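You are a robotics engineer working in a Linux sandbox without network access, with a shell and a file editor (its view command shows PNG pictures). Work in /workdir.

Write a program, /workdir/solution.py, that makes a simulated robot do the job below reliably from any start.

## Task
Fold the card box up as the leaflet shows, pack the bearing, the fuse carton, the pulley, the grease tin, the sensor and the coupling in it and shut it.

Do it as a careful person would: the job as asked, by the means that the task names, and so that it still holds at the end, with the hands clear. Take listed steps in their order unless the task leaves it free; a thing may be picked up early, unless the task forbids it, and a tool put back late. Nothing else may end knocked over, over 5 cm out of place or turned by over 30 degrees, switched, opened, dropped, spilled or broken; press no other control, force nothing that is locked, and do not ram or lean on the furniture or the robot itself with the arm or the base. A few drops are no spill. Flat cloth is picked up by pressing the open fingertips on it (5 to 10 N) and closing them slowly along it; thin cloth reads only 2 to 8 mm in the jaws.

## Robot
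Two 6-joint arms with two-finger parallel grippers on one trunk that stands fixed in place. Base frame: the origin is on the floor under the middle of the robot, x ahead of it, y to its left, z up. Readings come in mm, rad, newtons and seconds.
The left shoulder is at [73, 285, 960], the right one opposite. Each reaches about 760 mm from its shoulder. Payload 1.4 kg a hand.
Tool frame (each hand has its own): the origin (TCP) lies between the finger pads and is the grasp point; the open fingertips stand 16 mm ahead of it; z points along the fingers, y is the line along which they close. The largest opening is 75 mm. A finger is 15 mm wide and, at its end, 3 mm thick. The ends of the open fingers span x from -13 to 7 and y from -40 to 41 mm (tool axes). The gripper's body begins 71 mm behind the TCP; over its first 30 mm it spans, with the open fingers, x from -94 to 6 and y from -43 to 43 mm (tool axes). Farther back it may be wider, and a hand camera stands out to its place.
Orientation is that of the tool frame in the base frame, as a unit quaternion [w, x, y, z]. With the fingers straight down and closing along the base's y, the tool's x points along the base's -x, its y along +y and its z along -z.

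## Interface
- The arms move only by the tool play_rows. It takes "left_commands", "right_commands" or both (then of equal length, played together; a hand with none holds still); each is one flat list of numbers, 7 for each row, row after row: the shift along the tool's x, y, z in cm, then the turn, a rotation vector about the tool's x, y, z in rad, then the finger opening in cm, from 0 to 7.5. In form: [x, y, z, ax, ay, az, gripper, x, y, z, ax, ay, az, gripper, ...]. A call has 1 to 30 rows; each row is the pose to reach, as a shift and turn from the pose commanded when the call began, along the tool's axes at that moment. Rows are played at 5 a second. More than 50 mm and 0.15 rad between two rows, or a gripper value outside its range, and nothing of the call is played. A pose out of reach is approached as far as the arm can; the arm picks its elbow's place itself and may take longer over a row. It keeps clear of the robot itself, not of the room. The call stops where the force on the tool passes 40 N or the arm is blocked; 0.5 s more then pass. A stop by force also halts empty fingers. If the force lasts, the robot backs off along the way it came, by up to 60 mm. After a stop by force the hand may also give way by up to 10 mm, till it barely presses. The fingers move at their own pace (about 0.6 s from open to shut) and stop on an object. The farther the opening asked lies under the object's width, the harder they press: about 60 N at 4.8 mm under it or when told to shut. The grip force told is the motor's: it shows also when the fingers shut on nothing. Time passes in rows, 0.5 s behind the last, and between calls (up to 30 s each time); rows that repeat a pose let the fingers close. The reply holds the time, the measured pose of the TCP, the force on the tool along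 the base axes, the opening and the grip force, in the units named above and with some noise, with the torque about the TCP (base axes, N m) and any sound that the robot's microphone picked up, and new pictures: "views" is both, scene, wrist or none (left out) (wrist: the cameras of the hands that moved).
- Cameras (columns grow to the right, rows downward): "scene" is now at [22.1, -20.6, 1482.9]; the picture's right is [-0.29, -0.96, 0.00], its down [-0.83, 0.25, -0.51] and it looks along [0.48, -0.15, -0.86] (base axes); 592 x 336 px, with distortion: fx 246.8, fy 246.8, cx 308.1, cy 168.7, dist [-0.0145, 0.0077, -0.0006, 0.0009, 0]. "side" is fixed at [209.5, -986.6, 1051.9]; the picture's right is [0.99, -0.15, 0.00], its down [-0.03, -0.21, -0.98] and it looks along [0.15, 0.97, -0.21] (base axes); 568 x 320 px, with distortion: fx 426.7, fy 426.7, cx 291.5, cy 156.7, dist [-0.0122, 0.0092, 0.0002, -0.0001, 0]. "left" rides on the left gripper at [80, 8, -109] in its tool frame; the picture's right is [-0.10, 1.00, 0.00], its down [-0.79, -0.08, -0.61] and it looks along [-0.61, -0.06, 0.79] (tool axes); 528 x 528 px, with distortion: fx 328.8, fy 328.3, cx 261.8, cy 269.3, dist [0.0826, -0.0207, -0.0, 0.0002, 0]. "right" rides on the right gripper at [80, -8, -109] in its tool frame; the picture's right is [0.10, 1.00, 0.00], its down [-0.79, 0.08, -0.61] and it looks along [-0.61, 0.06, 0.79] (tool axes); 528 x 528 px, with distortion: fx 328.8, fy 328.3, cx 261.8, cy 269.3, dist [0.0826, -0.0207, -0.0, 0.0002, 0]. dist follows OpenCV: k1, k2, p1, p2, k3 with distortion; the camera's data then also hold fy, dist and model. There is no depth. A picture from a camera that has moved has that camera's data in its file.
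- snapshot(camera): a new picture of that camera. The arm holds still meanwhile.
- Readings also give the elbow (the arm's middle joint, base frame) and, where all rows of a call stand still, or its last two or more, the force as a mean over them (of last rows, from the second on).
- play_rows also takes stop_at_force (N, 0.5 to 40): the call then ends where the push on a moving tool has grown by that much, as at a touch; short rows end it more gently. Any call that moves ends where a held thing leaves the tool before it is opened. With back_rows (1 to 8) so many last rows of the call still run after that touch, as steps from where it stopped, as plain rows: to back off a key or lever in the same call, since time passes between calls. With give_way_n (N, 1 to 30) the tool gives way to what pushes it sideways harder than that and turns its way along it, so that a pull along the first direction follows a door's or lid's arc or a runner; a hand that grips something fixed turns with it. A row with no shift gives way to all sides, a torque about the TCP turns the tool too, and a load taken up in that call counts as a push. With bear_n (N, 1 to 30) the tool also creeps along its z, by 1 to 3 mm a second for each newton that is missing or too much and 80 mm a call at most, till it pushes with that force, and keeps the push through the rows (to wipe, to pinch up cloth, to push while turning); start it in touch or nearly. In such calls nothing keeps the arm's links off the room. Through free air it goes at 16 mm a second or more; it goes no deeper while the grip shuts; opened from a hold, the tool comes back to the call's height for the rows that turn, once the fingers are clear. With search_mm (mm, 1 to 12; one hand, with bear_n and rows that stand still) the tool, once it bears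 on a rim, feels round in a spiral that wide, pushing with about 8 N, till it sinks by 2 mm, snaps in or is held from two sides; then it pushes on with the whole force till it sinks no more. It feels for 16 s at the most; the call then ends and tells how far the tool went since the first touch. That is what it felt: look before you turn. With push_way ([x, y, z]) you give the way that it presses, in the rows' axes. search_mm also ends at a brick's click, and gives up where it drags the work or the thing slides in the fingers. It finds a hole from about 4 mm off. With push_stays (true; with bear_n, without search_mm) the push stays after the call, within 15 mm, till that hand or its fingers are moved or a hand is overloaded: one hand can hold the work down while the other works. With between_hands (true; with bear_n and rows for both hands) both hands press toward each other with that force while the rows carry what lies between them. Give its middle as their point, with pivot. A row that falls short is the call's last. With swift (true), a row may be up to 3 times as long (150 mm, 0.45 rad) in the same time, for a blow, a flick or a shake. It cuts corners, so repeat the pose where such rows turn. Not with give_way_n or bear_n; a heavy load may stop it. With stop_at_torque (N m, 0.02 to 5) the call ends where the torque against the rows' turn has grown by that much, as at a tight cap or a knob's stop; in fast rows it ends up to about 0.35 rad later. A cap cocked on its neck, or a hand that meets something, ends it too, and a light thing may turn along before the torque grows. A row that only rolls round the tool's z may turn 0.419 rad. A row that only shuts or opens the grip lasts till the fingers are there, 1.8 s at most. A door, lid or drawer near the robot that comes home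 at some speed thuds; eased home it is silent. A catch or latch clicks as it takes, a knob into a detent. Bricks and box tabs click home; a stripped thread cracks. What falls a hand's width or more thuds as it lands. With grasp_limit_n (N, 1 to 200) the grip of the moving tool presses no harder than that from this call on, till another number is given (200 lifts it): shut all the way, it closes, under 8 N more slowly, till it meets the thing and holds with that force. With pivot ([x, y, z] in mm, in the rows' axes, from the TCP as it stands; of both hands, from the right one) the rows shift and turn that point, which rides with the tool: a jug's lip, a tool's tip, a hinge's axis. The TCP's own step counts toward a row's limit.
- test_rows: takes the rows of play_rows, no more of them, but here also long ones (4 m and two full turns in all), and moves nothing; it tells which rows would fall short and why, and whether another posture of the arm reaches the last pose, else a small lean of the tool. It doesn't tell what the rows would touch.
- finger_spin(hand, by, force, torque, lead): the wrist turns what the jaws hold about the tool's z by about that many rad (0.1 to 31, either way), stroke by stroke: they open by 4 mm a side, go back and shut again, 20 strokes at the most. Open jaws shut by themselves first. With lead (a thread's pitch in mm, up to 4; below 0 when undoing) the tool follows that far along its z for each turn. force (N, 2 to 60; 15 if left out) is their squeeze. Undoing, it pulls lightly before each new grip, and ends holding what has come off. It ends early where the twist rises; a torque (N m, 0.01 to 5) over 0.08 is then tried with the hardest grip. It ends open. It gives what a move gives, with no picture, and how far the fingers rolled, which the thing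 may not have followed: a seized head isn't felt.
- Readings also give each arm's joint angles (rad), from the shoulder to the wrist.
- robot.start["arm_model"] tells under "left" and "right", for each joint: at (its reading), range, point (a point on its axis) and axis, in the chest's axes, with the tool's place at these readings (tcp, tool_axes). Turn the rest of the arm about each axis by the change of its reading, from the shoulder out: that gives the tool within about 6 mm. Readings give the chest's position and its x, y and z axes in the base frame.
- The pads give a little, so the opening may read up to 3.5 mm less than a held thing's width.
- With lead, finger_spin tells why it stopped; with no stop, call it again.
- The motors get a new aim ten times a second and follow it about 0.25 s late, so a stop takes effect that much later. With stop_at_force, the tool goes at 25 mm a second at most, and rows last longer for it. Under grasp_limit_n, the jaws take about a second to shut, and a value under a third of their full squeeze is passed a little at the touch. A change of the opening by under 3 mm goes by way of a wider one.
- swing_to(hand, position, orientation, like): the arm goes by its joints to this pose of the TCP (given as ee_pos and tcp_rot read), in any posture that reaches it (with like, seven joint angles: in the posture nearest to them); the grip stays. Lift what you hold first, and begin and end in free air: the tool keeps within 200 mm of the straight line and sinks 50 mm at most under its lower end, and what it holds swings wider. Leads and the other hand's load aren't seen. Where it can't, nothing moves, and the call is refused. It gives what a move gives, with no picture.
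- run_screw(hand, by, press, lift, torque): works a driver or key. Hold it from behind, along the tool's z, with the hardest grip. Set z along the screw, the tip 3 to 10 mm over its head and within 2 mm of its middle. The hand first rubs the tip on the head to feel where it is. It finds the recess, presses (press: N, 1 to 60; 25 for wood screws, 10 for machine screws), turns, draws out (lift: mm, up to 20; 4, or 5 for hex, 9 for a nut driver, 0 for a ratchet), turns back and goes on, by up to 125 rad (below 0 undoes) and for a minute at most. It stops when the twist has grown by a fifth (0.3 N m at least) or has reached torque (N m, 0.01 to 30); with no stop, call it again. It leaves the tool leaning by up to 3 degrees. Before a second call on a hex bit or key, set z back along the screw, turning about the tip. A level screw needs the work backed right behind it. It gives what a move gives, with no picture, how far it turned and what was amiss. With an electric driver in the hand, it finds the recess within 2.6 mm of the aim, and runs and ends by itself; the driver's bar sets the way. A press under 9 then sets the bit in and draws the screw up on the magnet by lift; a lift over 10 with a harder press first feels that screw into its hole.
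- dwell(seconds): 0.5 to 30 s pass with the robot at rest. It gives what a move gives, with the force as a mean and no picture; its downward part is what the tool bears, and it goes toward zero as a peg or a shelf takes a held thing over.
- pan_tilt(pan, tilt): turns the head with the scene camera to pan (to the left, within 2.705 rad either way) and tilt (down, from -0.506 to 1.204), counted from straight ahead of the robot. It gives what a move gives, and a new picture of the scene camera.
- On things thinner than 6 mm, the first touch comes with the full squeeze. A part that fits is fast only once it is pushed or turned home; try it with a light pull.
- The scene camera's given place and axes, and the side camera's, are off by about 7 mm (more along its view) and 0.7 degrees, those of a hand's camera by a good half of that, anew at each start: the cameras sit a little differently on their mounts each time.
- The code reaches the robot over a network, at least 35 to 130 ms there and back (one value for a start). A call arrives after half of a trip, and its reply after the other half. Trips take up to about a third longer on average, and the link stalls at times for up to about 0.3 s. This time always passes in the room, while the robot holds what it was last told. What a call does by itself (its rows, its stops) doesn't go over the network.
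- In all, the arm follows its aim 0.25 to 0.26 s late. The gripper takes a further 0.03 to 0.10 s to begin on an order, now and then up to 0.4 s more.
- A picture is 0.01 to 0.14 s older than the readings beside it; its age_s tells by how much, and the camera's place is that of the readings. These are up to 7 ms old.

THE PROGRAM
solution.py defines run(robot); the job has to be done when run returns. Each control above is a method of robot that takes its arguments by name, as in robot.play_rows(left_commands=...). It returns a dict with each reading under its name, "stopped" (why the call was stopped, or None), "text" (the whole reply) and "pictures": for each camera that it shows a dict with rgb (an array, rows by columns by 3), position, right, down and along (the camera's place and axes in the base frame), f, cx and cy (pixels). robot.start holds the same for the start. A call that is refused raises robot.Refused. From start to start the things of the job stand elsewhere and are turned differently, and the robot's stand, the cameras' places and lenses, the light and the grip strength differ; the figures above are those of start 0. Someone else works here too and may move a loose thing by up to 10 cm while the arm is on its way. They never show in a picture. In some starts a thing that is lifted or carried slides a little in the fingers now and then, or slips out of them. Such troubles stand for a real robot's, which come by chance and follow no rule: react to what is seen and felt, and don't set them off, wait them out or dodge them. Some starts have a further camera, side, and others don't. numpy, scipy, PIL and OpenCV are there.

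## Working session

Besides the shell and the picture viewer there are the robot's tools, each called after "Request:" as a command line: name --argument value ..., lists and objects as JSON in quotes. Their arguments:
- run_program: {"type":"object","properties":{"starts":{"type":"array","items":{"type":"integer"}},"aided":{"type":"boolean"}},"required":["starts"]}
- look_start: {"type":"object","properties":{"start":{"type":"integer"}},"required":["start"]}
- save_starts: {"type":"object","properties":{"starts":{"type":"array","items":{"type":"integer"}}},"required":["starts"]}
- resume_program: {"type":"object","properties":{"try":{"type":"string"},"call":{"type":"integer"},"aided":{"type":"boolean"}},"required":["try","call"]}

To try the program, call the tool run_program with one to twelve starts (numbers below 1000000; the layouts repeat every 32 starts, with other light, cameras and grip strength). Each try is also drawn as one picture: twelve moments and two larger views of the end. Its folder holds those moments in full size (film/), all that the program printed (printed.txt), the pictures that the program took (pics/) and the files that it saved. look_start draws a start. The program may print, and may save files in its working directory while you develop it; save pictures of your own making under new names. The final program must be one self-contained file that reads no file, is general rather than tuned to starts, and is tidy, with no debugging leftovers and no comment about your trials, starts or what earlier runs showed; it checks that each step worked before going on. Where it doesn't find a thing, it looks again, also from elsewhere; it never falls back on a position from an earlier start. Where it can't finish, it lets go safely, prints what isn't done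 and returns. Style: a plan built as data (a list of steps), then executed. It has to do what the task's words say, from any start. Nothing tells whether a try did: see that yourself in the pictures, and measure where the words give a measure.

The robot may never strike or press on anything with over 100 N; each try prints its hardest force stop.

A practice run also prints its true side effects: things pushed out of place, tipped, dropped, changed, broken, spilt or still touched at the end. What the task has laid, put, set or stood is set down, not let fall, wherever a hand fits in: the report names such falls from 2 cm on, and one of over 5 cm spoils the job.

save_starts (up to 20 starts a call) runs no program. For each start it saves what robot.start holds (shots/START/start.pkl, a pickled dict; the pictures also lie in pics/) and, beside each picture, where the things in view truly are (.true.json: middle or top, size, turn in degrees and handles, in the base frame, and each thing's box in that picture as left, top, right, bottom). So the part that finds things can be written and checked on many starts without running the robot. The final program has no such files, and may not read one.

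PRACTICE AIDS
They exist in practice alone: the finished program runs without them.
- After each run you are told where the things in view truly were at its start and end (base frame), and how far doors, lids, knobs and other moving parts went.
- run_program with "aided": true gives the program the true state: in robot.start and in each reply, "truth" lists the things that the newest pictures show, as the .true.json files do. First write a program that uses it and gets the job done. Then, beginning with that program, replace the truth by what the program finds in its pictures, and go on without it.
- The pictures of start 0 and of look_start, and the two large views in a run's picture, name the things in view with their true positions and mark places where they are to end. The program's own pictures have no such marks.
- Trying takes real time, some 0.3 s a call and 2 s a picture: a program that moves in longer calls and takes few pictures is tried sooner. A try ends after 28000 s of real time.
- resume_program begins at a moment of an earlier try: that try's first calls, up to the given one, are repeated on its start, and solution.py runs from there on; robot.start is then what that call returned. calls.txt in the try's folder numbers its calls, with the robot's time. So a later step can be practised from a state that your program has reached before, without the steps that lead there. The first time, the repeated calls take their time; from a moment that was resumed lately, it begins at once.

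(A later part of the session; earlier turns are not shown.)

```bash
cd /workdir && sed -n 1,380p src/i_fold.py
```

```text
# ---------------------------------------------------------------------------------------------
# Folding. Every fold is one hand's stroke while the other hand holds the base down. A stroke is
# laid out for many tool orientations side by side, and the best one that the arms can make is taken.
# ---------------------------------------------------------------------------------------------
FLEX = .55          # mm that the fingertips give for each newton, unseen by the motors
MOMENT = 1.2        # N mm that it takes to fold a crease, for each mm of its length
CREASE_LENGTH = {'side': 146, 'ear': 43, 'front': 186, 'top': 179, 'inner': 179, 'back': 184, 'lid': 176, 'wing': 132, 'tuck': 165}
NO_FORCE = np.zeros(3)
FRONT = ['front', 'top', 'inner', 'ear_fl', 'ear_fr']
Stroke = namedtuple('Stroke', 'cost ways touching hold held', defaults=(None, None))
Stroke.__doc__ = """Candidates side by side, the panels they may touch, the other hand's kind of hold, and for how many waypoints it lasts."""
Holds = namedtuple('Holds', 'cost way balls told touching toll')
FINGER_ENDS = fingers(0)[fingers(0)[:, 2] > 12] - [*TIP, 0]


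def moment(fold):
    return MOMENT * CREASE_LENGTH[fold.split('_')[0]]


def leaning(toward, lean, camera):
    """Tool axes with the wrist leaning that many degrees toward a level direction."""
    return aim(-(unit(toward) * col(sin(lean)) + EZ * col(cos(lean))), camera)


def finger_balls(p, R, grip):
    return placed(fingers(grip) - [*TIP, 0], p, R)


def extent(R, direction):
    """How far the shut fingertips reach from their middle in a direction."""
    return (apply(inv(R), direction) @ FINGER_ENDS[:, :3].T + FINGER_ENDS[:, 3]).max(-1)


def overlap(balls, panel, angles):
    """How far spheres that lie over a panel reach past its outer face."""
    R, t = panel_poses(angles)[panel]
    local, radius, (low, high) = (balls[..., :3] - t) @ R, balls[..., 3:], BOUNDS[NAMES.index(panel)]
    over = ((local[..., :2] > low[:2] - radius / 2) & (local[..., :2] < high[:2] + radius / 2)).all(-1)
    return np.where(over, local[..., 2] + radius[..., 0], -50).max(-1)


def pinching(hold):
    """Whether a hold pinches a wall, rather than pressing on the base."""
    return bool((abs(hold.p[..., 2] - 30) < 15).all())


class Slid(Trouble):
    """The box was slid in place of a step, which is to be begun anew."""


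class Edge:
    """Waypoints for an open gripper that straddles a panel's free edge, with its outer pad on that edge."""

    def __init__(self, fold, angles, radius, places, stiffness):
        self.fold, self.crease, self.radius = fold, Crease(fold, angles), radius
        self.place, self.flip, self.tilt = grid(places, (1, -1), (0, -10, 10, -20, 20, -30, 30, -38, 38))
        self.cost = np.square(self.tilt / stiffness) + abs(self.place - places[0]) / 100

    def axes(self, lean):
        return leaning(self.crease.out, lean, col(self.flip) * self.crease.along) @ ry(self.tilt)

    def pad(self, tip, lean, opening, force, folds, pace=9.):
        """The waypoint that puts the outer pad's tip at a point."""
        return Way(tip + opening / 2 * self.crease.way(180 - lean), self.axes(lean), opening, force, folds, pace)

    def way(self, angle, beyond, height, force, pace=8., lean=8):
        tip = self.crease.at(angle, self.radius, self.place) + beyond * self.crease.out
        tip[:, 2] = np.maximum(tip[:, 2] + height - CARD / 2, 0) + 5 * abs(sin(self.tilt))
        return self.pad(tip, lean, 48., force, {self.fold: angle}, pace)

    def lift(self, start, end, squeeze, sink):
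        """The stroke from one angle to another; the pad's tip goes more and more beneath the edge."""
        return [self.way(angle, 0, -max(sink, np.clip(angle / 3 - 8, 0, 13)), np.interp(angle, (0, 9, 40, 80), (.3, 2, 2, 0)) * EZ
                         - np.interp(angle, (29, 60), (squeeze, 1.25 * moment(self.fold) / self.radius)) * self.crease.out, 8 + angle / 8)
                for angle in start + (end - start) * np.linspace(0, 1, 4 + int(min(end, 50) / 6)) ** 1.5]


class Folder:
    def __init__(self, cell, lookout):
        self.cell, self.world, self.lookout = cell, cell.world, lookout
        self.homes = []                             # distances ahead and turns of the box that suit the present step
        self.holder, self.holding = None, None      # the hand that holds the base, and its waypoint
        self.hand, self.choice = None, None         # the hand that works, and which candidate it follows
        self.tried = []                             # the hands and tool axes with which the present step was tried

    def presses(self, weight, hand):
        """Ways for a hand's shut fingers to press the base down, and what each costs."""
        arm = self.cell.arms[hand]
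        Rb, tb = self.world.box()
        outward = (tb - arm.kin.foot) @ Rb
        x, y, tilt, lean, roll = grid((-54, -36, -18, 0, 18, 36, 54), (-44, -22, 0, 22, 44), (-10, 0, 12, 24, 34),
                                      (-26, -14, 0, 14, 26), (-90, -45, 0, 45, 90))
        R = about(EZ, np.arctan2(outward[1], outward[0])) @ ry(-tilt) @ rx(lean) @ rz(roll) @ DOWN
        p, cost = vec(x, y, CARD + extent(R, -EZ)), np.hypot(x, y) / 250 + abs(tilt - 6) / 50 + abs(lean) / 50 + abs(roll) / 400
        if hand == self.holder and not pinching(self.holding):
            p[0], R[0], cost[0] = self.holding.p, self.holding.R, -.3
        return *self.bearable(hand, cost, Way(p, R, 0., -weight * EZ), .78), ['base']

    def bearable(self, hand, cost, press, most):
        """Presses with their force cut to a share of what the arm can exert there, and the cost of that."""
        arm, q = self.cell.arms[hand], self.cell.joints(hand, press)
        share = np.minimum(1, most * LAG / arm.lag(q, arm.bend(q, press.force @ self.world.box()[0].T)))
        return cost + 2 * (1 - share), press._replace(force=press.force * col(share))

    def pinches(self, walls, hand=None, height=30, places=(0, -25, 25, -45, 45), upright=False):
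        """Ways to pinch one of the walls from above, as it stands or once it is set upright, and what each costs."""
        angles = {**self.world.angles(), **(dict(side_r=93, side_l=93) if upright else {})}
        wall, place, flip, tilt = grid(range(len(walls)), places, (1, -1), (0, -15, 15, -28, 28, -40, 40, -50, 50))
        middle, along, up = (np.array(part)[wall.astype(int)] for part in zip(*[
            (crease.at(angles[name], height, 0) + 3.4 * EY * (name == 'front'), crease.along, crease.way(angles[name]))
            for name in walls for crease in [Crease(name, angles)]]))
        pinch = Way(middle + col(place) * along, aim(-up, col(flip) * along) @ ry(tilt), 0., -5 * EZ + 0 * up)
        return np.square(tilt / 30) + abs(place - places[0]) / 150 + (walls[0] == 'front') * wall / 5, pinch, [*walls, *FRONT]

    def corners(self, hand):
        """Ways to press on an end of the front wall's top, with the wrist leaning out of the lid's way."""
        side, lean, swing, roll = grid((1, -1), (30, 38, 46), (0, 20, 40), range(0, 360, 30))
        out = vec(side * cos(swing), -sin(swing), 0)
        R = leaning(out, lean, rz(roll) @ EY)
        ends = placed(FINGER_ENDS, 0 * out, R)
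        lowest = ends[..., 2] - ends[..., 3]
        weight = np.exp(lowest.min(-1, keepdims=True) - lowest)
        touch = (col(weight) * ends[..., :3]).sum(1) / col(weight.sum(1))
        p = vec(side * 77 - touch[:, 0], -73.5 - touch[:, 1], 52.2 - lowest.min(-1))
        cost = swing / 60 + abs(lean - 36) / 40 + abs(sin(roll)) / 2
        return *self.bearable(hand, cost, Way(p, R, 0., vec(-1.5 * side, 2.5, -15)), .76), FRONT

    def holds(self, hand, kind, ways):
        """The holds of a kind that a hand can reach and keep during a stroke, best first."""
        cell, (cost, hold, touching) = self.cell, kind(hand)
        q, push, strain = cell.solve(hand, [hold, self.braced(hold, max(ways, key=lambda way: np.hypot(*way.force[:2])))])
        good = np.flatnonzero(np.isfinite(strain))
        good = good[np.argsort(cost[good])]
        balls = cell.arms[hand].body(q[0, good], 30 * pinching(hold))
        return Holds(cost[good], pick(hold, good), balls, q[0, good] + push[1, good], touching, np.full(len(good), np.nan))

    def fitting(self, hand, holds, some, ways):
        """Those of some holds that keep clear of the room, and of the card as a stroke folds it; a near miss takes a toll."""
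        new = some[np.isnan(holds.toll[some])]
        if len(new):
            least = 9 if holds.way.p[0, 2] < 45 else 2
            room = np.where((self.cell.room(holds.balls[new]) > 8) & (plate_gap(body(self.world.kin[hand], holds.told[new], 0)) > 10), 99., 0)
            for folds in {str(way.folds): way.folds for way in ways}.values():
                keep = room > least
                room[keep] = np.minimum(room[keep], self.cell.card_room(holds.balls[new[keep]], folds, holds.touching))
            holds.toll[new] = np.where(room > least, np.maximum(least + 14 - room, 0) / 20, np.inf)
        return some[np.isfinite(holds.toll[some])]

    @staticmethod
    def steady(hold, ways):
        """Whether the base stays flat on the table under the held and the working force."""
        weight = -hold.force[..., 2:]
        centres = [(weight * hold.p[..., :2] - way.force[2] * way.p[:2] + way.force[:2] * way.p[2]) / (weight - way.force[2]) for way in ways]
        return (np.abs(centres) < (82, 68)).all((0, -1)) | (hold.p[..., 2] > 20)

    @staticmethod
    def braced(hold, way):
        """The hold, leaning against the working hand's push."""
        return hold._replace(force=hold.force - .65 * way.force * [1, 1, 0])

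    def workable(self, hand, cost, ways, touching):
        """The best few candidates of a stroke that this hand can make."""
        q, push, strain = self.cell.solve(hand, ways)
        cost = cost + strain + .3 * (hand == self.holder)
        for tried, R in self.tried:
            cost = cost + .5 * (tried == hand) * (dot(ways[0].R, R).sum(-1) > 2.99)
        order, found = np.argsort(cost)[:np.isfinite(cost).sum()], []
        while len(order) and len(found) < 14:
            some, order = order[:30], order[30:]
            found += list(some[self.cell.clear(hand, ways, q[:, some], push[:, some], touching)])
        return [(cost[i], hand, i, q[:, i], push[:, i]) for i in found]

    def choose(self, stroke):
        """The price, hand and candidate with which a stroke is best made, and the other hand's hold if it needs one."""
        (cost, ways, touching, kind, held), arms, holds, best = stroke, self.cell.arms, {}, (np.inf,)
        options = sorted((option for hand in HANDS for option in self.workable(hand, cost, ways, touching)), key=lambda o: o[0])
        if options and not kind:
            return *options[0][:3], None
        for price, hand, i, q, push in options:
            other, these = OTHER[hand], [pick(way, i) for way in ways[:held]]
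            if price + .25 > best[0]:
                break
            if other not in holds:
                holds[other] = self.holds(other, kind, these)
            choices = holds[other]
            swept = thinned(np.array([arms[hand].body(a, way.grip) for a, way in zip(q, these)]))
            commanded = thinned(np.array([body(arms[hand].kin, a, way.grip) for a, way in zip(q + push, these)]))
            left = np.flatnonzero(~np.isinf(choices.toll) & self.steady(choices.way, these))
            left = left[gap(choices.balls[left][:, [-20, -17, -14, -13, -11, -10]], swept[swept[:, 3] > 14]) > 12]
            while len(left) and price + choices.cost[left[0]] < best[0]:
                some, left = left[:50], left[50:]
                some = some[gap(choices.balls[some, -40:], swept) > 12]
                some = self.fitting(other, choices, some, these)
                room = gap(choices.balls[some], swept)
                total = np.where(room > 12, price + choices.cost[some] + choices.toll[some] + np.maximum(30 - room, 0) / 30, np.inf)
                total[gap(body(arms[other].kin, choices.told[some], 0), commanded) < 9] = np.inf
                if len(some) and total.min() < best[0]:
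                    best = total.min(), hand, i, pick(choices.way, some[total.argmin()])
        return best

    def hold(self, hand, way):
        """Press the base down with one hand's shut fingers."""
        cell = self.cell
        if hand == self.holder and np.allclose(way.p, self.holding.p) and np.allclose(way.R, self.holding.R):
            if way.force[2] != self.holding.force[2]:
                cell.move({hand: [way]})
        else:
            self.let_go()
            above = way._replace(p=way.p + (-55 * way.R[:, 2] if pinching(way) else 25 * EZ), grip=(30. + way.grip / 2) * pinching(way), force=NO_FORCE)
            if gap(cell.arms[OTHER[hand]].body(), cell.arms[hand].body(cell.joints(hand, way), 0)) < 50:
                cell.park(OTHER[hand])
            cell.reach(hand, above)
            cell.settle(hand)
            self.lookout.glance(hand)
            if pinching(way):
                cell.move({hand: [above._replace(p=way.p, pace=12), *[way._replace(force=NO_FORCE)] * 3, way]})
            else:
                cell.move({hand: [above._replace(p=way.p + 5 * EZ, pace=10), above._replace(p=way.p, pace=3), way._replace(force=-2 * EZ), way]})
        self.holder, self.holding = hand, way

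    def let_go(self):
        if self.holder:
            hand, way, self.holder = self.holder, self.holding._replace(force=NO_FORCE), None
            free, out = way._replace(grip=24. * pinching(way), pace=13), -55 * way.R[:, 2] if pinching(way) else 30 * EZ
            self.cell.move({hand: [way, free, free._replace(p=way.p + out / 8, force=EZ), free._replace(p=way.p + out)]})

    def withdraw(self):
        """Bring both hands clear of whatever they touch; a part that one of them holds is set down first."""
        cell = self.cell
        for hand in sorted(HANDS, key=lambda hand: hand == self.holder):
            arm = cell.arms[hand]
            try:
                here = Way(*cell.at(hand), arm.grip, pace=12)
                if hand == cell.load and arm.width > 12:
                    cell.move({hand: [here._replace(p=vec(*here.p[:2], 8), pace=5)]}, stop_at_force=12)
            except Trouble:
                pass
            try:
                here = Way(*cell.at(hand), min(arm.width + 12, 75) if arm.width > 1.5 else 0., pace=12)
                if hand == cell.load or cell.card_room(arm.body(arm.q)) < 8:
                    cell.move({hand: [here, here, here._replace(p=here.p - 45 * here.R[:, 2] + 20 * EZ)]}, grasp_limit_n=200)
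            except Trouble:
                pass
        self.holder = cell.load = None

    def on_base(self, weight):
        return partial(self.presses, weight)

    def begin(self, *strokes):
        """Make ready for the first of some strokes that can be made, sliding the box elsewhere if need be; tells which one."""
        def judge():
            for i, stroke in enumerate(strokes):
                best = self.choose(stroke)
                if np.isfinite(best[0]):
                    return best[0] + i / 3, i, *best[1:]
            return np.inf,

        price, *chosen = self.station(judge)
        if np.isinf(price):
            raise NoWay('the arms cannot do it where the box lies')
        i, hand, choice, hold = chosen
        self.engage(hand, choice, hold, strokes[i].ways[0])
        return i

    def engage(self, hand, choice, hold, first):
        """Take the hold, and bring the working hand to its first waypoint."""
        self.hand, self.choice, self.shift = hand, choice, np.zeros(3)
        self.tried.append((hand, pick(first, choice).R))
        if hold:
            self.hold(OTHER[hand], hold)
        else:
            self.let_go()
            self.cell.park(OTHER[hand])
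        self.cell.reach(hand, pick(first, choice))
        self.cell.settle(hand)
        self.lookout.glance(hand)

    def station(self, judge, fair=2.6):
        """What a judge makes of a step where the box lies. If it goes much better elsewhere, the box is slid there instead."""
        world, here, verdict = self.world, self.world.pose, judge()
        if verdict[0] < fair or not self.homes:
            return verdict
        walls = [wall for wall in ('front', 'side_r', 'side_l') if world.angles()[wall] > 70]
        poses, room, distance, before = self.cell.slides(bool(walls))
        off = np.min([np.hypot((poses[:, 0] - x) / 25, np.degrees(wrap(np.radians(poses[:, 2] - yaw))) / 10 * bool(walls)) for x, yaw in self.homes], 0)
        prices = off / 2 + distance / 600 + abs(poses[:, 1] - 90) / 250 + np.maximum(35 - room, 0) / 20
        best, found = (verdict[0] - .8, None), 0
        for _ in range(40):
            i = prices.argmin()
            if not np.isfinite(prices[i]) or found >= 4:
                break
            world.pose = poses[i]
            price = judge()[0]
            best, found = min(best, (price + prices[i] / 3, i), key=lambda option: option[0]), found + np.isfinite(price) * (1 + (price < fair))
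            prices[(abs(poses - poses[i]) < (20, 35, 10)).all(1)] = np.inf
        world.pose = here
        if best[1] is None:
            if np.isfinite(verdict[0]):
                return verdict
            raise Trouble('there is no place for the box where the arms can do it')
        path = [best[1]]
        while before[path[0]] >= 0:
            path.insert(0, before[path[0]])
        path = np.vstack([here, poses[path[1:] or path]])
        path[:, 2] = np.unwrap(path[:, 2], period=360)
        path[1:-1] = (path[:-2] + path[1:-1] + path[2:]) / 3
        self.carry(path[1:], walls) if walls else self.drag(path[1:])
        raise Slid('the box had to be slid to a better place')

    def work(self, *ways):
        plan = {self.hand: [pick(way._replace(p=way.p + self.shift), self.choice) for way in ways]}
        if self.holder:
            plan[self.holder] = [self.braced(self.holding, way) for way in plan[self.hand]]
        self.cell.move(plan)

    def error(self, way):
        """How far the working fingertips are from a waypoint."""
        return self.cell.at(self.hand)[0] - pick(way, self.choice).p - self.shift

    def pry(self, fold, radius=49.2, squeeze=12):
        """Lift a side that lies flat: a finger's pad presses on its free edge, turns with it, and takes it up by friction.

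        The first lift leaves a gap under the edge, which gives the second a surer hold."""
        edge = Edge(fold, self.world.angles(), radius, (0, -20, 20), 16)
        out, along, leans = edge.crease.out, edge.crease.along, [7, 11, 9, 13]

        def way(angle, beyond, height, up=0., push=0., pace=8.):
            return edge.way(angle, beyond, height, up * EZ - push * out, pace, leans[0] - angle)

        def in_line(hand):
            cost, press, touching = self.presses(20, hand)
            return cost + abs(press.p @ along) / 30, press, touching

        def layout(end):
            return ([way(0, 8, 7, pace=12), way(0, 8, 0, pace=2.3), way(0, 8, 0, -2), way(0, 8, 0, -5)],
                    [way(0, 0, 0, up, push, 4) for up, push in ((-5, 2), (-5, squeeze + 2), (-5, squeeze + 2), (-3, squeeze))]
                    + [way(angle, 0, 0, np.interp(angle, (0, 9), (.3, 2)), squeeze) for angle in end * np.linspace(0, 1, 10) ** 1.25],
                    [way(16, 0, 0, 0, 3), way(5, 3, 0), way(0, 14, 6), above])

        above, ends = way(0, 10, 30, pace=20), [22, 30][int(self.world.angles()[fold] > 5):]
        self.begin(Stroke(edge.cost, sum(layout(30), [above]), [*carried_by(fold), 'base'], in_line))
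        while ends and leans:
            down, lift, leave = layout(ends[0])
            self.work(*down)
            self.feel_table(down[-1])
            self.work(*lift)
            borne = self.cell.arms[self.hand].borne
            self.note(f'pry {borne:.2f} lean {leans[0]}', lift[-1])
            if borne > .5:
                self.cell.wait(4)
                self.work(*leave)
                self.world.assume(**{fold: ends.pop(0) - 10})
                continue
            self.work(*(way(0, beyond, 20 + radius / 2, pace=20) for beyond in (-35, 15)), above)
            if borne > .15:
                return self.world.assume(**{fold: 25})
            self.lookout.glance(self.hand)
            del leans[0]

    def feel_table(self, way):
        """Lower the stroke till the fingertips bear on the table, and take the height found for its level."""
        for _ in range(4):
            self.note('table', way)
            error = self.error(way)[2]
            if error > -2.2:
                break
            self.shift[2] += error - 1
            self.work(way, way)
        self.shift[2] += error + 1

    def reached(self, fold, force):
        """The angle to which the working fingers, as they stand and bend, have pushed a panel."""
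        (p, R), angles = self.cell.at(self.hand), self.world.angles()
        angle = (Crease(fold, angles).angle(p) + 90) % 360 - 90
        for _ in range(8):
            angle += overlap(finger_balls(p - FLEX * force, R, self.cell.arms[self.hand].grip), fold, {**angles, fold: angle})
        return angle
```

```bash
cd /workdir && sed -n 380,751p src/i_fold.py
```

```text
    def push(self, fold, end=148, radius=38):
        """Push a side round its crease from behind with the shut fingertips, far enough for it to stay upright."""
        angles = self.world.angles()
        crease, start, settled = Crease(fold, angles), angles[fold], .59 * end
        place, lean, swing, roll = grid((0, -30, 30), (25, 35, 45), (-55, -30, 0, 30, 55), range(0, 360, 45))
        R, first = leaning(rz(swing) @ crease.out, lean, rz(roll) @ crease.out), max(start - 14, 6)

        def way(angle, share, pace=9.):
            ahead = crease.way(angle + 90)
            p = crease.at(angle, radius, place) - ahead * col(CARD / 2 + extent(R, ahead))
            if angle > 70:
                p -= ahead * col(np.maximum(0, overlap(finger_balls(p, R, 0), fold, {**angles, fold: angle})))
            p[:, 2] = np.maximum(p[:, 2], 4 + extent(R, -EZ))
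            return Way(p, R, 0., ahead * share * moment(fold) / radius, {fold: max(angle, start)}, pace)

        arc = [way(a, np.clip((a - start + 5) / 20, 0, 1), 12) for a in np.linspace(first, end - 7, 2 + int((end - first) / 16))]
        entry = arc[0]._replace(p=arc[0].p + 28 * crease.out, force=NO_FORCE, pace=15)
        leave = [way(a, share, 20)._replace(folds={fold: max(a, settled)}) for a, share in zip(np.linspace(end, settled - 22, 5)[1:], (.6, .3, 0, 0))]
        leave.append(leave[-1]._replace(p=leave[-1].p + 40 * EZ + 10 * crease.out))
        shank = (crease.at(end, radius, place) - way(end, 1).p) @ crease.way(end + 90) - extent(R, crease.way(end + 90))
        cost = abs(place) / 100 + .3 * (roll % 180 != 90) + shank / 8 + abs(lean - 35) / 40 + abs(swing) / 80
        self.begin(Stroke(cost, [entry._replace(p=entry.p + 40 * EZ), entry, *arc, way(end, 1), *leave], [fold], self.on_base(20)))
        self.work(entry, *arc)
        aimed = end - 7
        for _ in range(3):
            short = end - self.reached(fold, arc[-1].force)
            if short < 1.5:
                break
            aimed += min(short, 12)
            self.work(way(aimed, 1))
        self.cell.wait(8)
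        self.note(f'reached {self.reached(fold, arc[-1].force):.1f}', way(aimed, 1))
        self.work(*leave)
        self.world.assume(**{fold: settled}, **dict.fromkeys(carried_by(fold)[1:], -14))

    def settle(self, way, axes=(1, 1, 1)):
        """Go to a waypoint, and make good what the arm falls short of it."""
        self.work(way)
        self.work(way._replace(p=way.p - np.clip(self.error(way), -8, 8) * axes))

    def tip_forward(self, end=42):
        """Hold a side near its front end and tip the box forward, so that the table folds the front wall up."""
        (cost, pinch, touching), (_, upright, _) = (self.pinches(['side_r', 'side_l'], None, 18, (-42, -30, -15), upright) for upright in (False, True))
        pivot = vec(0, -76.5, 0)

        def way(angle, weight):
            return Way(pivot + (upright.p - pivot) @ rx(angle).T, rx(angle) @ upright.R, 0., -weight * EZ, None if angle else {}, 8)

        entry = [pinch._replace(p=pinch.p + height * EZ, grip=30., force=NO_FORCE, pace=12) for height in (65, 0)]
        over = [way(angle, 5) for angle in np.linspace(0, end, 6)]
        back = [way(end * .6, 2), way(end * .3, 2), way(0, 2)]
        leave = [back[-1]._replace(p=back[-1].p + height * EZ, grip=30., force=NO_FORCE, folds={'front': 26}, pace=12) for height in (0, 65)]
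        self.begin(Stroke(cost, [*entry, *over, *leave], touching))
        self.work(*entry, *[pinch._replace(force=NO_FORCE)] * 3)
        self.note('pinched', pinch)
        self.work(*over[:3])
        self.note('tipping', over[2])
        self.work(*over[3:])
        self.cell.wait(6)
        self.note('tipped', over[-1])
        self.work(*back, *leave)
        self.world.assume(front=.5 * end, top=0, inner=0)

    def curl(self, away=36, low=5, wait=10):
        """Raise the front wall by its flap, pinch the flap, and carry it back down so that the wall top is creased."""
        angles = self.world.angles()
        edge = Edge('front', angles, 101.2, (0, -15, 15), 45)
        crease, start = edge.crease, angles['front'] + angles['top'] / 2

        def pinch(angle, lean, grip, push, up=3., pace=9.):
            p = crease.at(angle, 49.2, edge.place) + col(up + 5 * abs(sin(edge.tilt))) * crease.way(90 - lean)
            return Way(p, edge.axes(lean), grip, push * crease.way(angle + 90), {'front': angle, 'top': 90 - lean - angle}, pace)

        entry = [edge.way(start, 9, height, NO_FORCE, 12) for height in (25, -10)]
        rise = edge.lift(start, 76, 5, 10)
        around, grasp = pinch(80, 8, 14., 2), pinch(82, 6, 0., 2)
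        carry = [pinch(*row) for row in ((86, -12, 0., 2), (70, -20, 0., -2), (45, -away * .7, 0., -5), (22, -away * .9, 0., -7), (low, -away, 0., -8))]
        back = [pinch(25, -away * .9, 0., -3), pinch(38, -away * .7, 0., 0)]
        leave = [pinch(36, -20, 26., 0), pinch(36, -20, 26., 0, 70, 15)]
        self.begin(Stroke(edge.cost, [*entry, *rise, around, *carry, *back, *leave], FRONT, self.on_base(20)))
        self.work(*entry)
        self.work(*rise)
        self.settle(around, EZ)
        self.note('around', around)
        self.shift[2] = self.cell.here(self.hand).p[2] - pick(around, self.choice).p[2]
        self.work(grasp, grasp)
        self.note('grasp', grasp)
        self.shift[2] = 0
        for w in carry:
            self.work(w)
            self.note('curl', w)
        self.cell.call('dwell', seconds=wait)
        for ways in back, leave:
            self.work(*ways)
            self.note('curl', ways[-1])
        self.world.assume(front=44, top=52, inner=0)

    def roll(self):
        """Push the flap over the ears and down with one finger, while the other finger backs the front wall."""
        angles = self.world.angles()
        edge = Edge('front', angles, 0, (0, -12, 12), 45)
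        crease, start, bent = edge.crease, angles['front'], angles['top'] + angles['inner']

        def on_flap(front, total, radius):
            hinge = crease.at(front, 49.2, edge.place) + 6.8 * crease.way(front + min(total, 88))
            return hinge + radius * crease.way(front + total) - CARD / 2 * crease.way(front + total + 90)

        def folds(front, total):
            return {'front': max(front, start), 'top': min(total, 88), 'inner': max(total - 88, 0)}

        def pushing(front, total, force):
            tip = on_flap(front, total, 30) - 3 * crease.way(front + total + 90) - 54 * crease.way(156)
            return edge.pad(tip, 24, 54., vec(0, *force), folds(front, total))

        def rolling(front, total, height, force):
            back = crease.at(front, height, edge.place) - CARD / 2 * crease.way(front + 90)
            _, y, z = (on_flap(front, total, 32) - back)[0]
            return edge.pad(back, np.degrees(np.arctan2(z, y)), np.hypot(y, z), vec(0, *force), folds(front, total), 6.)

        rise = [pushing(start - 8, bent, (0, 0)), pushing(start, bent, (0, 0)), pushing(62, bent + 5, (1, -.5)),
                pushing(76, bent + 12, (2, -1.5)), pushing(86, max(bent + 15, 66), (2, -4))]
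        above = rise[0]._replace(p=rise[0].p + 50 * EZ, pace=15)
        def squeezing(lean, gap, grip, height=17, down=0.):
            p = crease.at(90, height, edge.place) + (gap - CARD) / 2 * EY
            return Way(p, edge.axes(lean), grip, vec(0, 2, -down), folds(90, 180), 6.)

        over = [rolling(*row) for row in ((88, 85, 35, (2, -6)), (89, 105, 29, (2, -8)), (89, 125, 24, (2, -7)), (90, 145, 20, (2, -4)))]
        rock = [squeezing(-8, 24, 24.), squeezing(-22, 14, 24.), squeezing(0, 10, 24.), squeezing(0, 10, 24., 65)._replace(force=NO_FORCE, pace=15)]
        self.begin(Stroke(edge.cost, [above, *rise, *over, *rock], FRONT, self.on_base(18)))
        for w in (*rise, *over, rock[0]):
            self.work(w)
            self.note('roll', w)
            if self.error(w)[2] > 16:
                self.work(w._replace(force=NO_FORCE, p=w.p + 50 * EZ, grip=w.grip + 10))
                raise Trouble('the flap does not go down')
        self.cell.heard = ''
        for lean in (-8, -14, -20, -26, 0, -14, -22, -28):
            self.work(squeezing(lean, 14, 3., down=4))
            self.note(f"rock {lean}", rock[0])
            if 'click' in self.cell.heard:
                break
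        self.work(*(way._replace(force=NO_FORCE) for way in (squeezing(lean, 14, 24.), *rock[2:])))
        self.world.assume(**ROLLED if 'click' in self.cell.heard else dict(front=55, top=70, inner=30))

    def raise_back(self, tip=13):
        """Tip the box by its front wall, pinch a wing with the other hand, and carry the lid up round the back crease."""
        crease, pivot = Crease('back', self.world.angles()), vec(0, -78, 0)
        side, slope, swing, flip = grid((1, -1), (30, 38, 22), (0, 15, 30, 45), (1, -1))
        out = vec(side * cos(slope), 0, sin(slope))
        R = aim(-out * col(cos(swing)) - EY * col(sin(swing)), col(flip) * EY)
        p = vec(side * 88, 198, CARD / 2) + 15 * out

        def way(angle, share):
            Q = rx(angle)
            return Way(crease.origin + (p - crease.origin) @ Q.T, Q @ R, 0., share * moment('back') / 49 * crease.way(angle + 90), {'back': angle}, 14)

        def tipped(way):
            return way._replace(p=pivot + (way.p - pivot) @ rx(tip).T, R=rx(tip) @ way.R)

        entry = [tipped(Way(p + vec(side * beyond, 0, height), R, grip, NO_FORCE, {'back': 24}, 12))
                 for beyond, height, grip in ((45, 35, 50.), (45, -12, 50.), (0, -12, 50.), (0, -4, 0.), (0, -4, 0.))]
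        arc = [way(*row) for row in ((26, .4), (42, .6), (58, .8), (74, .9), (88, 1.2))]
        back = [way(70, .4), way(53, 0)]
        leave = [back[-1]._replace(p=back[-1].p - beyond * back[-1].R[..., 2], grip=30.) for beyond in (0, 60)]
        self.begin(Stroke(abs(slope - 30) / 30 + abs(swing - 15) / 60, [*entry[:3], *arc, *leave], carried_by('back'), partial(self.pinches, ['front'])))
        self.cell.move({self.holder: [tipped(self.holding)._replace(force=-2 * EZ)]})
        self.cell.move({self.hand: [pick(way, self.choice) for way in entry]})
        self.note('pinched', entry[-1])
        self.work(*arc[:3])
        self.note('rising', arc[2])
        self.work(*arc[3:])
        self.cell.wait(8)
        self.note('risen', arc[-1])
        self.work(*back, *leave)
        self.world.assume(back=40, lid=0)

    def twist(self, ear, end=148, radius=36):
        """Fold an ear: the fingers fork its top edge and the wrist turns it round its crease.

        The wrist cannot roll all the way with the ear; for the rest the fork is opened wider."""
        angles, side = self.world.angles(), PANELS[ear][0]
        start, settled, place = angles[ear], .59 * end, 121 if side == 'side_r' else -121
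        flip, tilt, lean = grid((1, -1), (0, -12, 12, -24, 24), (0, -7, 7))

        def layout(first, lag):
            def way(angle, play=1.5, lift=0., wall=88., push=0., pace=12.):
                crease, facing = Crease(ear, {**angles, side: wall}), np.clip(angle, first, end - lag)
                up = crease.along * np.sign(crease.along[2])
                R = aim(-up, col(flip) * crease.way(facing)) @ rx(lean) @ ry(tilt)
                return Way(crease.at(angle, radius, place) + lift * up, R, CARD + play + 26 * abs(sin(facing - angle)),
                           push * crease.way(angle + 90), {side: wall, ear: angle}, pace)

            entry = [way(start, 26, 50, angles[side], pace=15), way(start, 26, 0, angles[side])]
            arc = [way(a, push=moment(ear) / radius) for a in ((first + max(start, 0)) / 2, *np.linspace(max(first, start), end - lag, 6), end)]
            back = [way(a) for a in np.linspace(end - 18, settled, 3)]
            return entry + arc, back, [way(settled, 16), way(settled, 16, 50, pace=15)]

        layouts = [layout(*lags) for lags in ((24, 18), (42, 18), (12, 36), (50, 36))]
        arc, back, leave = layouts[self.begin(*(Stroke(np.square(tilt / 30) + abs(lean) / 14, arc + leave, [ear], self.on_base(12)) for arc, _, leave in layouts))]
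        self.work(*arc)
        self.cell.wait(8)
        self.note('twisted', arc[-1])
        self.work(*back, *leave)
        self.world.assume(**{ear: settled})

    def wring(self, fold, end=161, radius=31, place=235):
        """Fold a wing of the raised lid: the fingers pinch it from above and the wrist turns it round its crease."""
        angles = self.world.angles()
        crease, start, settled = Crease(fold, angles), angles[fold], .59 * end
        tilt, ahead = grid((20, 12, 4, 28), (20, 32, 44))

        def way(angle, grip, lead=0., lift=0., pace=12.):
            R = aim(-crease.along, -crease.way(angle + lead)) @ ry(tilt)
            return Way(crease.at(angle, radius, place + lift), R, grip, NO_FORCE, {fold: np.max(angle), 'tuck': -45 * (np.max(angle) > 125)}, pace)

        first = max(start, 44)
        lead = np.maximum(ahead - start, 0)
        entry = [way(start, 48., lead, 55, 15), way(start, 48., lead)]
        grasp = [way(start + lead / 2, 22., lead / 2), way(start + lead, 0.)]
        arc = [way(angle, 0.) for angle in np.linspace(first + 10, end, 7)]
        back = [way(angle, 0.) for angle in np.linspace(end - 18, settled, 3)]
        leave = [way(settled, 20.), way(settled, 20., 0, 55, 15)]
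        self.begin(Stroke(abs(tilt - 20) / 30 + ahead / 100, [*entry, *arc, *leave], [fold, 'lid', 'tuck'], self.on_base(16)))
        self.work(*entry, *grasp)
        self.note('pinched', grasp[-1])
        self.work(*arc[:3])
        self.note('wringing', arc[2])
        self.work(*arc[3:])
        self.cell.wait(8)
        self.note('wrung', arc[-1])
        self.work(*back, *leave)
        self.world.assume(**{fold: settled})

    def bend_tuck(self, end=118):
        """Pinch the tuck and turn it forward; the lid is lowered meanwhile, which spares the wrist."""
        angles = self.world.angles()
        place, flip, tilt = grid((0, -20, 20), (1, -1), (0, -15, 15, -30, 30))
        slope = angles['back'] + angles['lid']

        def way(tuck, grip, lowered=0., ahead=0., lift=0., pace=12.):
            folds = {'back': angles['back'] - lowered * .55, 'lid': angles['lid'] - lowered * .45, 'tuck': tuck}
            crease = Crease('tuck', {**angles, **folds})
            R = aim(-crease.way(tuck + ahead), col(flip) * EX) @ ry(tilt)
            return Way(crease.at(tuck, 14 + lift + 5 * abs(sin(tilt)), place), R, grip, NO_FORCE, folds, pace)

        start, lowered, settled = angles['tuck'], max(slope - 28, 0), .59 * end
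        ahead = max(30 - start, 0)
        entry = [way(start, 60., 0, ahead, 70, 15), way(start, 60., 0, ahead)]
        grasp = [way(start + ahead / 2, 25., 0, ahead / 2), way(start + ahead, 0.)]
        arc = [way(start + ahead + t * (end - start - ahead), 0., t * lowered) for t in np.linspace(0, 1, 6)]
        back = [way(settled + 20, 0., lowered / 2), way(settled, 0., -8)]
        leave = [way(settled, 26.), way(settled, 26., 0, 0, 60, 15)]
        self.begin(Stroke(np.square(tilt / 30) + abs(place) / 100, [*entry, *arc, *back, *leave], ['tuck', 'lid'], self.on_base(14)))
        self.work(*entry, *grasp, grasp[-1])
        self.note('pinched', grasp[-1])
        self.work(*arc)
        self.cell.wait(6)
        self.note('bent', arc[-1])
        self.work(*back, *leave)
        self.world.assume(tuck=settled)

    def shut(self, squeeze=112):
        """Straddle the lid's edge: one finger pushes the lid over, the other bends the tuck in behind the front wall."""
        angles = self.world.angles()
        place, flip, tilt, swing = grid((0, -20, 20), (1, -1), (0, -12, 12, -24, 24, -34, 34), (0, -20, 20))

        def way(rear, lean, grip, force, folds, pace=12.):
            """The waypoint with the rear pad's tip at a point, and the wrist leaning toward the front."""
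            p = rear - grip / 2 * vec(0, cos(lean), sin(lean)) + vec(place, 0, 4 * abs(sin(tilt)))
            return Way(p, rx(lean) @ rz(swing) @ aim(-EZ, col(flip) * EX) @ ry(tilt), grip, force, folds, pace)

        def hooked(back, lid, force):
            folds = {'back': back, 'lid': lid}
            corner = Crease('lid', folds).at(lid, 144.3, 0)
            return way(corner + vec(0, 2, -30), 0, 75., -force * EY, folds)

        def on_lid(lid, radius):
            crease = Crease('lid', {'back': 90})
            return crease.at(lid, radius, 0) - CARD / 2 * crease.way(lid + 90), crease.way(lid + 90)

        def pressing(lid, lean, force, off=0., pace=10.):
            rear, ahead = on_lid(lid, np.interp(lid, (20, 56, 80, 86), (112, 102, 102, 112)))
            return way(rear - off * ahead, lean, 75., force * ahead, {'back': 90, 'lid': lid}, pace)

        def guiding(lid, tuck, lean, force):
            folds = {'back': 90, 'lid': lid, 'tuck': tuck}
            (rear, ahead), crease = on_lid(lid, 102), Crease('tuck', folds)
            face = -crease.way(tuck + 90)
            grip = ((crease.origin - rear) @ face + CARD / 2) / (vec(0, -cos(lean), -sin(lean)) @ face)
            return way(rear, lean, grip, force * ahead + (tuck - angles['tuck']) / 12 * EY, folds, 6.)

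        start, bent = angles['back'], angles['lid']
        first = hooked(start, bent, 0)
        entry = [first._replace(p=first.p + vec(0, 18, height), pace=15) for height in (85, 0)]
        rise = [hooked(start + t * (90 - start), bent + t * 8, 1.3 * t) for t in np.linspace(0, 1, 5)]
        over = [pressing(lid, lean, 1.8) for lid, lean in ((22, 0), (34, 0), (46, 3), (56, 7)) if lid > min(bent + 8, 50)]
        guide = [pressing(64, 10, 1.8), guiding(64, 92, 10, 1.8), guiding(64, squeeze, 10, 1.8), guiding(72, squeeze, 14, 1.8), guiding(78, squeeze - 4, 16, 2)]
        down = [pressing(80, 4, 2, 0, 6), pressing(86, 4, 4, 0, 5), pressing(91, 4, 5, 0, 5)]
        leave = [pressing(90, 4, 0), pressing(90, 4, 0, 15, 6), pressing(90, 4, 0, 60)]
        held = [*entry, *rise, *over, *guide]
        self.begin(Stroke(np.square(tilt / 30) + abs(place) / 100 + abs(swing) / 30, [*held, *down, *leave], ['lid', 'tuck', *FRONT], self.corners, len(held)))
        self.work(*entry, *rise, *over)
        self.note('over', over[-1])
        for w in guide:
            self.work(w)
            self.note('guide', w)
        self.let_go()
        for w in down:
            self.work(w)
            self.note('down', w)
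        self.cell.wait(12)
        self.note('pressed', down[-1])
        for w in leave:
            self.work(w)
            self.note('leave', w)
        self.world.assume(back=88, lid=91, tuck=88, wing_r=90, wing_l=90, ear_br=90, ear_bl=90)

    def carry(self, poses, walls):
        """Slide the box over the table through poses (x, y, turn), holding it by a wall."""
        Rb, tb = self.world.box()
        (cost, pinch, touching), (_, upright, _) = (self.pinches(walls, upright=upright) for upright in (False, True))
        pinch = pinch._replace(force=NO_FORCE)
        slide = []
        for *place, yaw in poses:
            Q, t = Rb.T @ rz(yaw), (vec(*place, tb[2]) - tb) @ Rb
            slide.append(Way(upright.p @ Q.T + t + EZ, Q @ upright.R, 0., NO_FORCE, None, 16))
        entry = [pinch._replace(p=pinch.p + height * EZ, grip=30., pace=12) for height in (55, 0)]
        for count in range(len(slide), 0, -max(len(slide) // 5, 1)):
            leave = [slide[count - 1]._replace(p=slide[count - 1].p + height * EZ, grip=30.) for height in (0, 55)]
            price, *chosen = self.choose(Stroke(cost, [*entry, *slide[:count], *leave], touching))
            if np.isfinite(price):
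                break
        else:
            raise Trouble('no hand can slide the box')
        self.engage(*chosen, entry[0])
        self.work(*entry, pinch, pinch)
        self.note('pinched', pinch)
        self.work(*slide[:count], slide[count - 1])
        self.note('slid', slide[count - 1])
        self.work(*leave)
        self.world.pose = poses[count - 1]

    def straighten(self, side):
        """Set a side upright that has sagged outward."""
        self.carry([self.world.pose], [side])
        self.world.assume(**{side: 85})

    def drag(self, poses):
        """Slide the box over the table through poses (x, y, turn), with the open fingertips pressed on its base."""
        Rb, tb = self.world.box()
        x, y, tilt, roll = grid((0, -25, 25), (0, -25, 25), (0, -15, 15, -30, 30), range(0, 360, 20))
        R = rz(roll) @ DOWN @ ry(tilt)
        press = Way(vec(x, y, CARD + extent(R, -EZ)), R, 66., -13 * EZ, pace=3)
        slide, last = [], np.zeros(3)
        for *place, yaw in poses:
            Q, t = Rb.T @ rz(yaw), (vec(*place, tb[2]) - tb) @ Rb
            slide.append(Way(press.p @ Q.T + t, Q @ R, 66., press.force + 4.8 * (t - last) / (np.linalg.norm(t - last) + 1), None, 14))
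            last = t
        above = press._replace(p=press.p + 60 * EZ, force=NO_FORCE, pace=15)
        free = slide[-1]._replace(force=NO_FORCE)
        price, *chosen = self.choose(Stroke(np.hypot(x, y) / 100 + abs(tilt) / 60, [above, press, *slide], ['base']))
        if not np.isfinite(price):
            raise Trouble('no hand can slide the blank')
        self.engage(*chosen, above)
        self.work(above._replace(p=press.p + 6 * EZ), press._replace(force=NO_FORCE), press._replace(force=-2 * EZ), press, *slide, free._replace(force=press.force))
        self.note('slid', free)
        self.work(free, free._replace(p=free.p + 4 * EZ, force=EZ), free._replace(p=free.p + 60 * EZ))
        self.world.pose = poses[-1]

    def note(self, *what):
        pass
```

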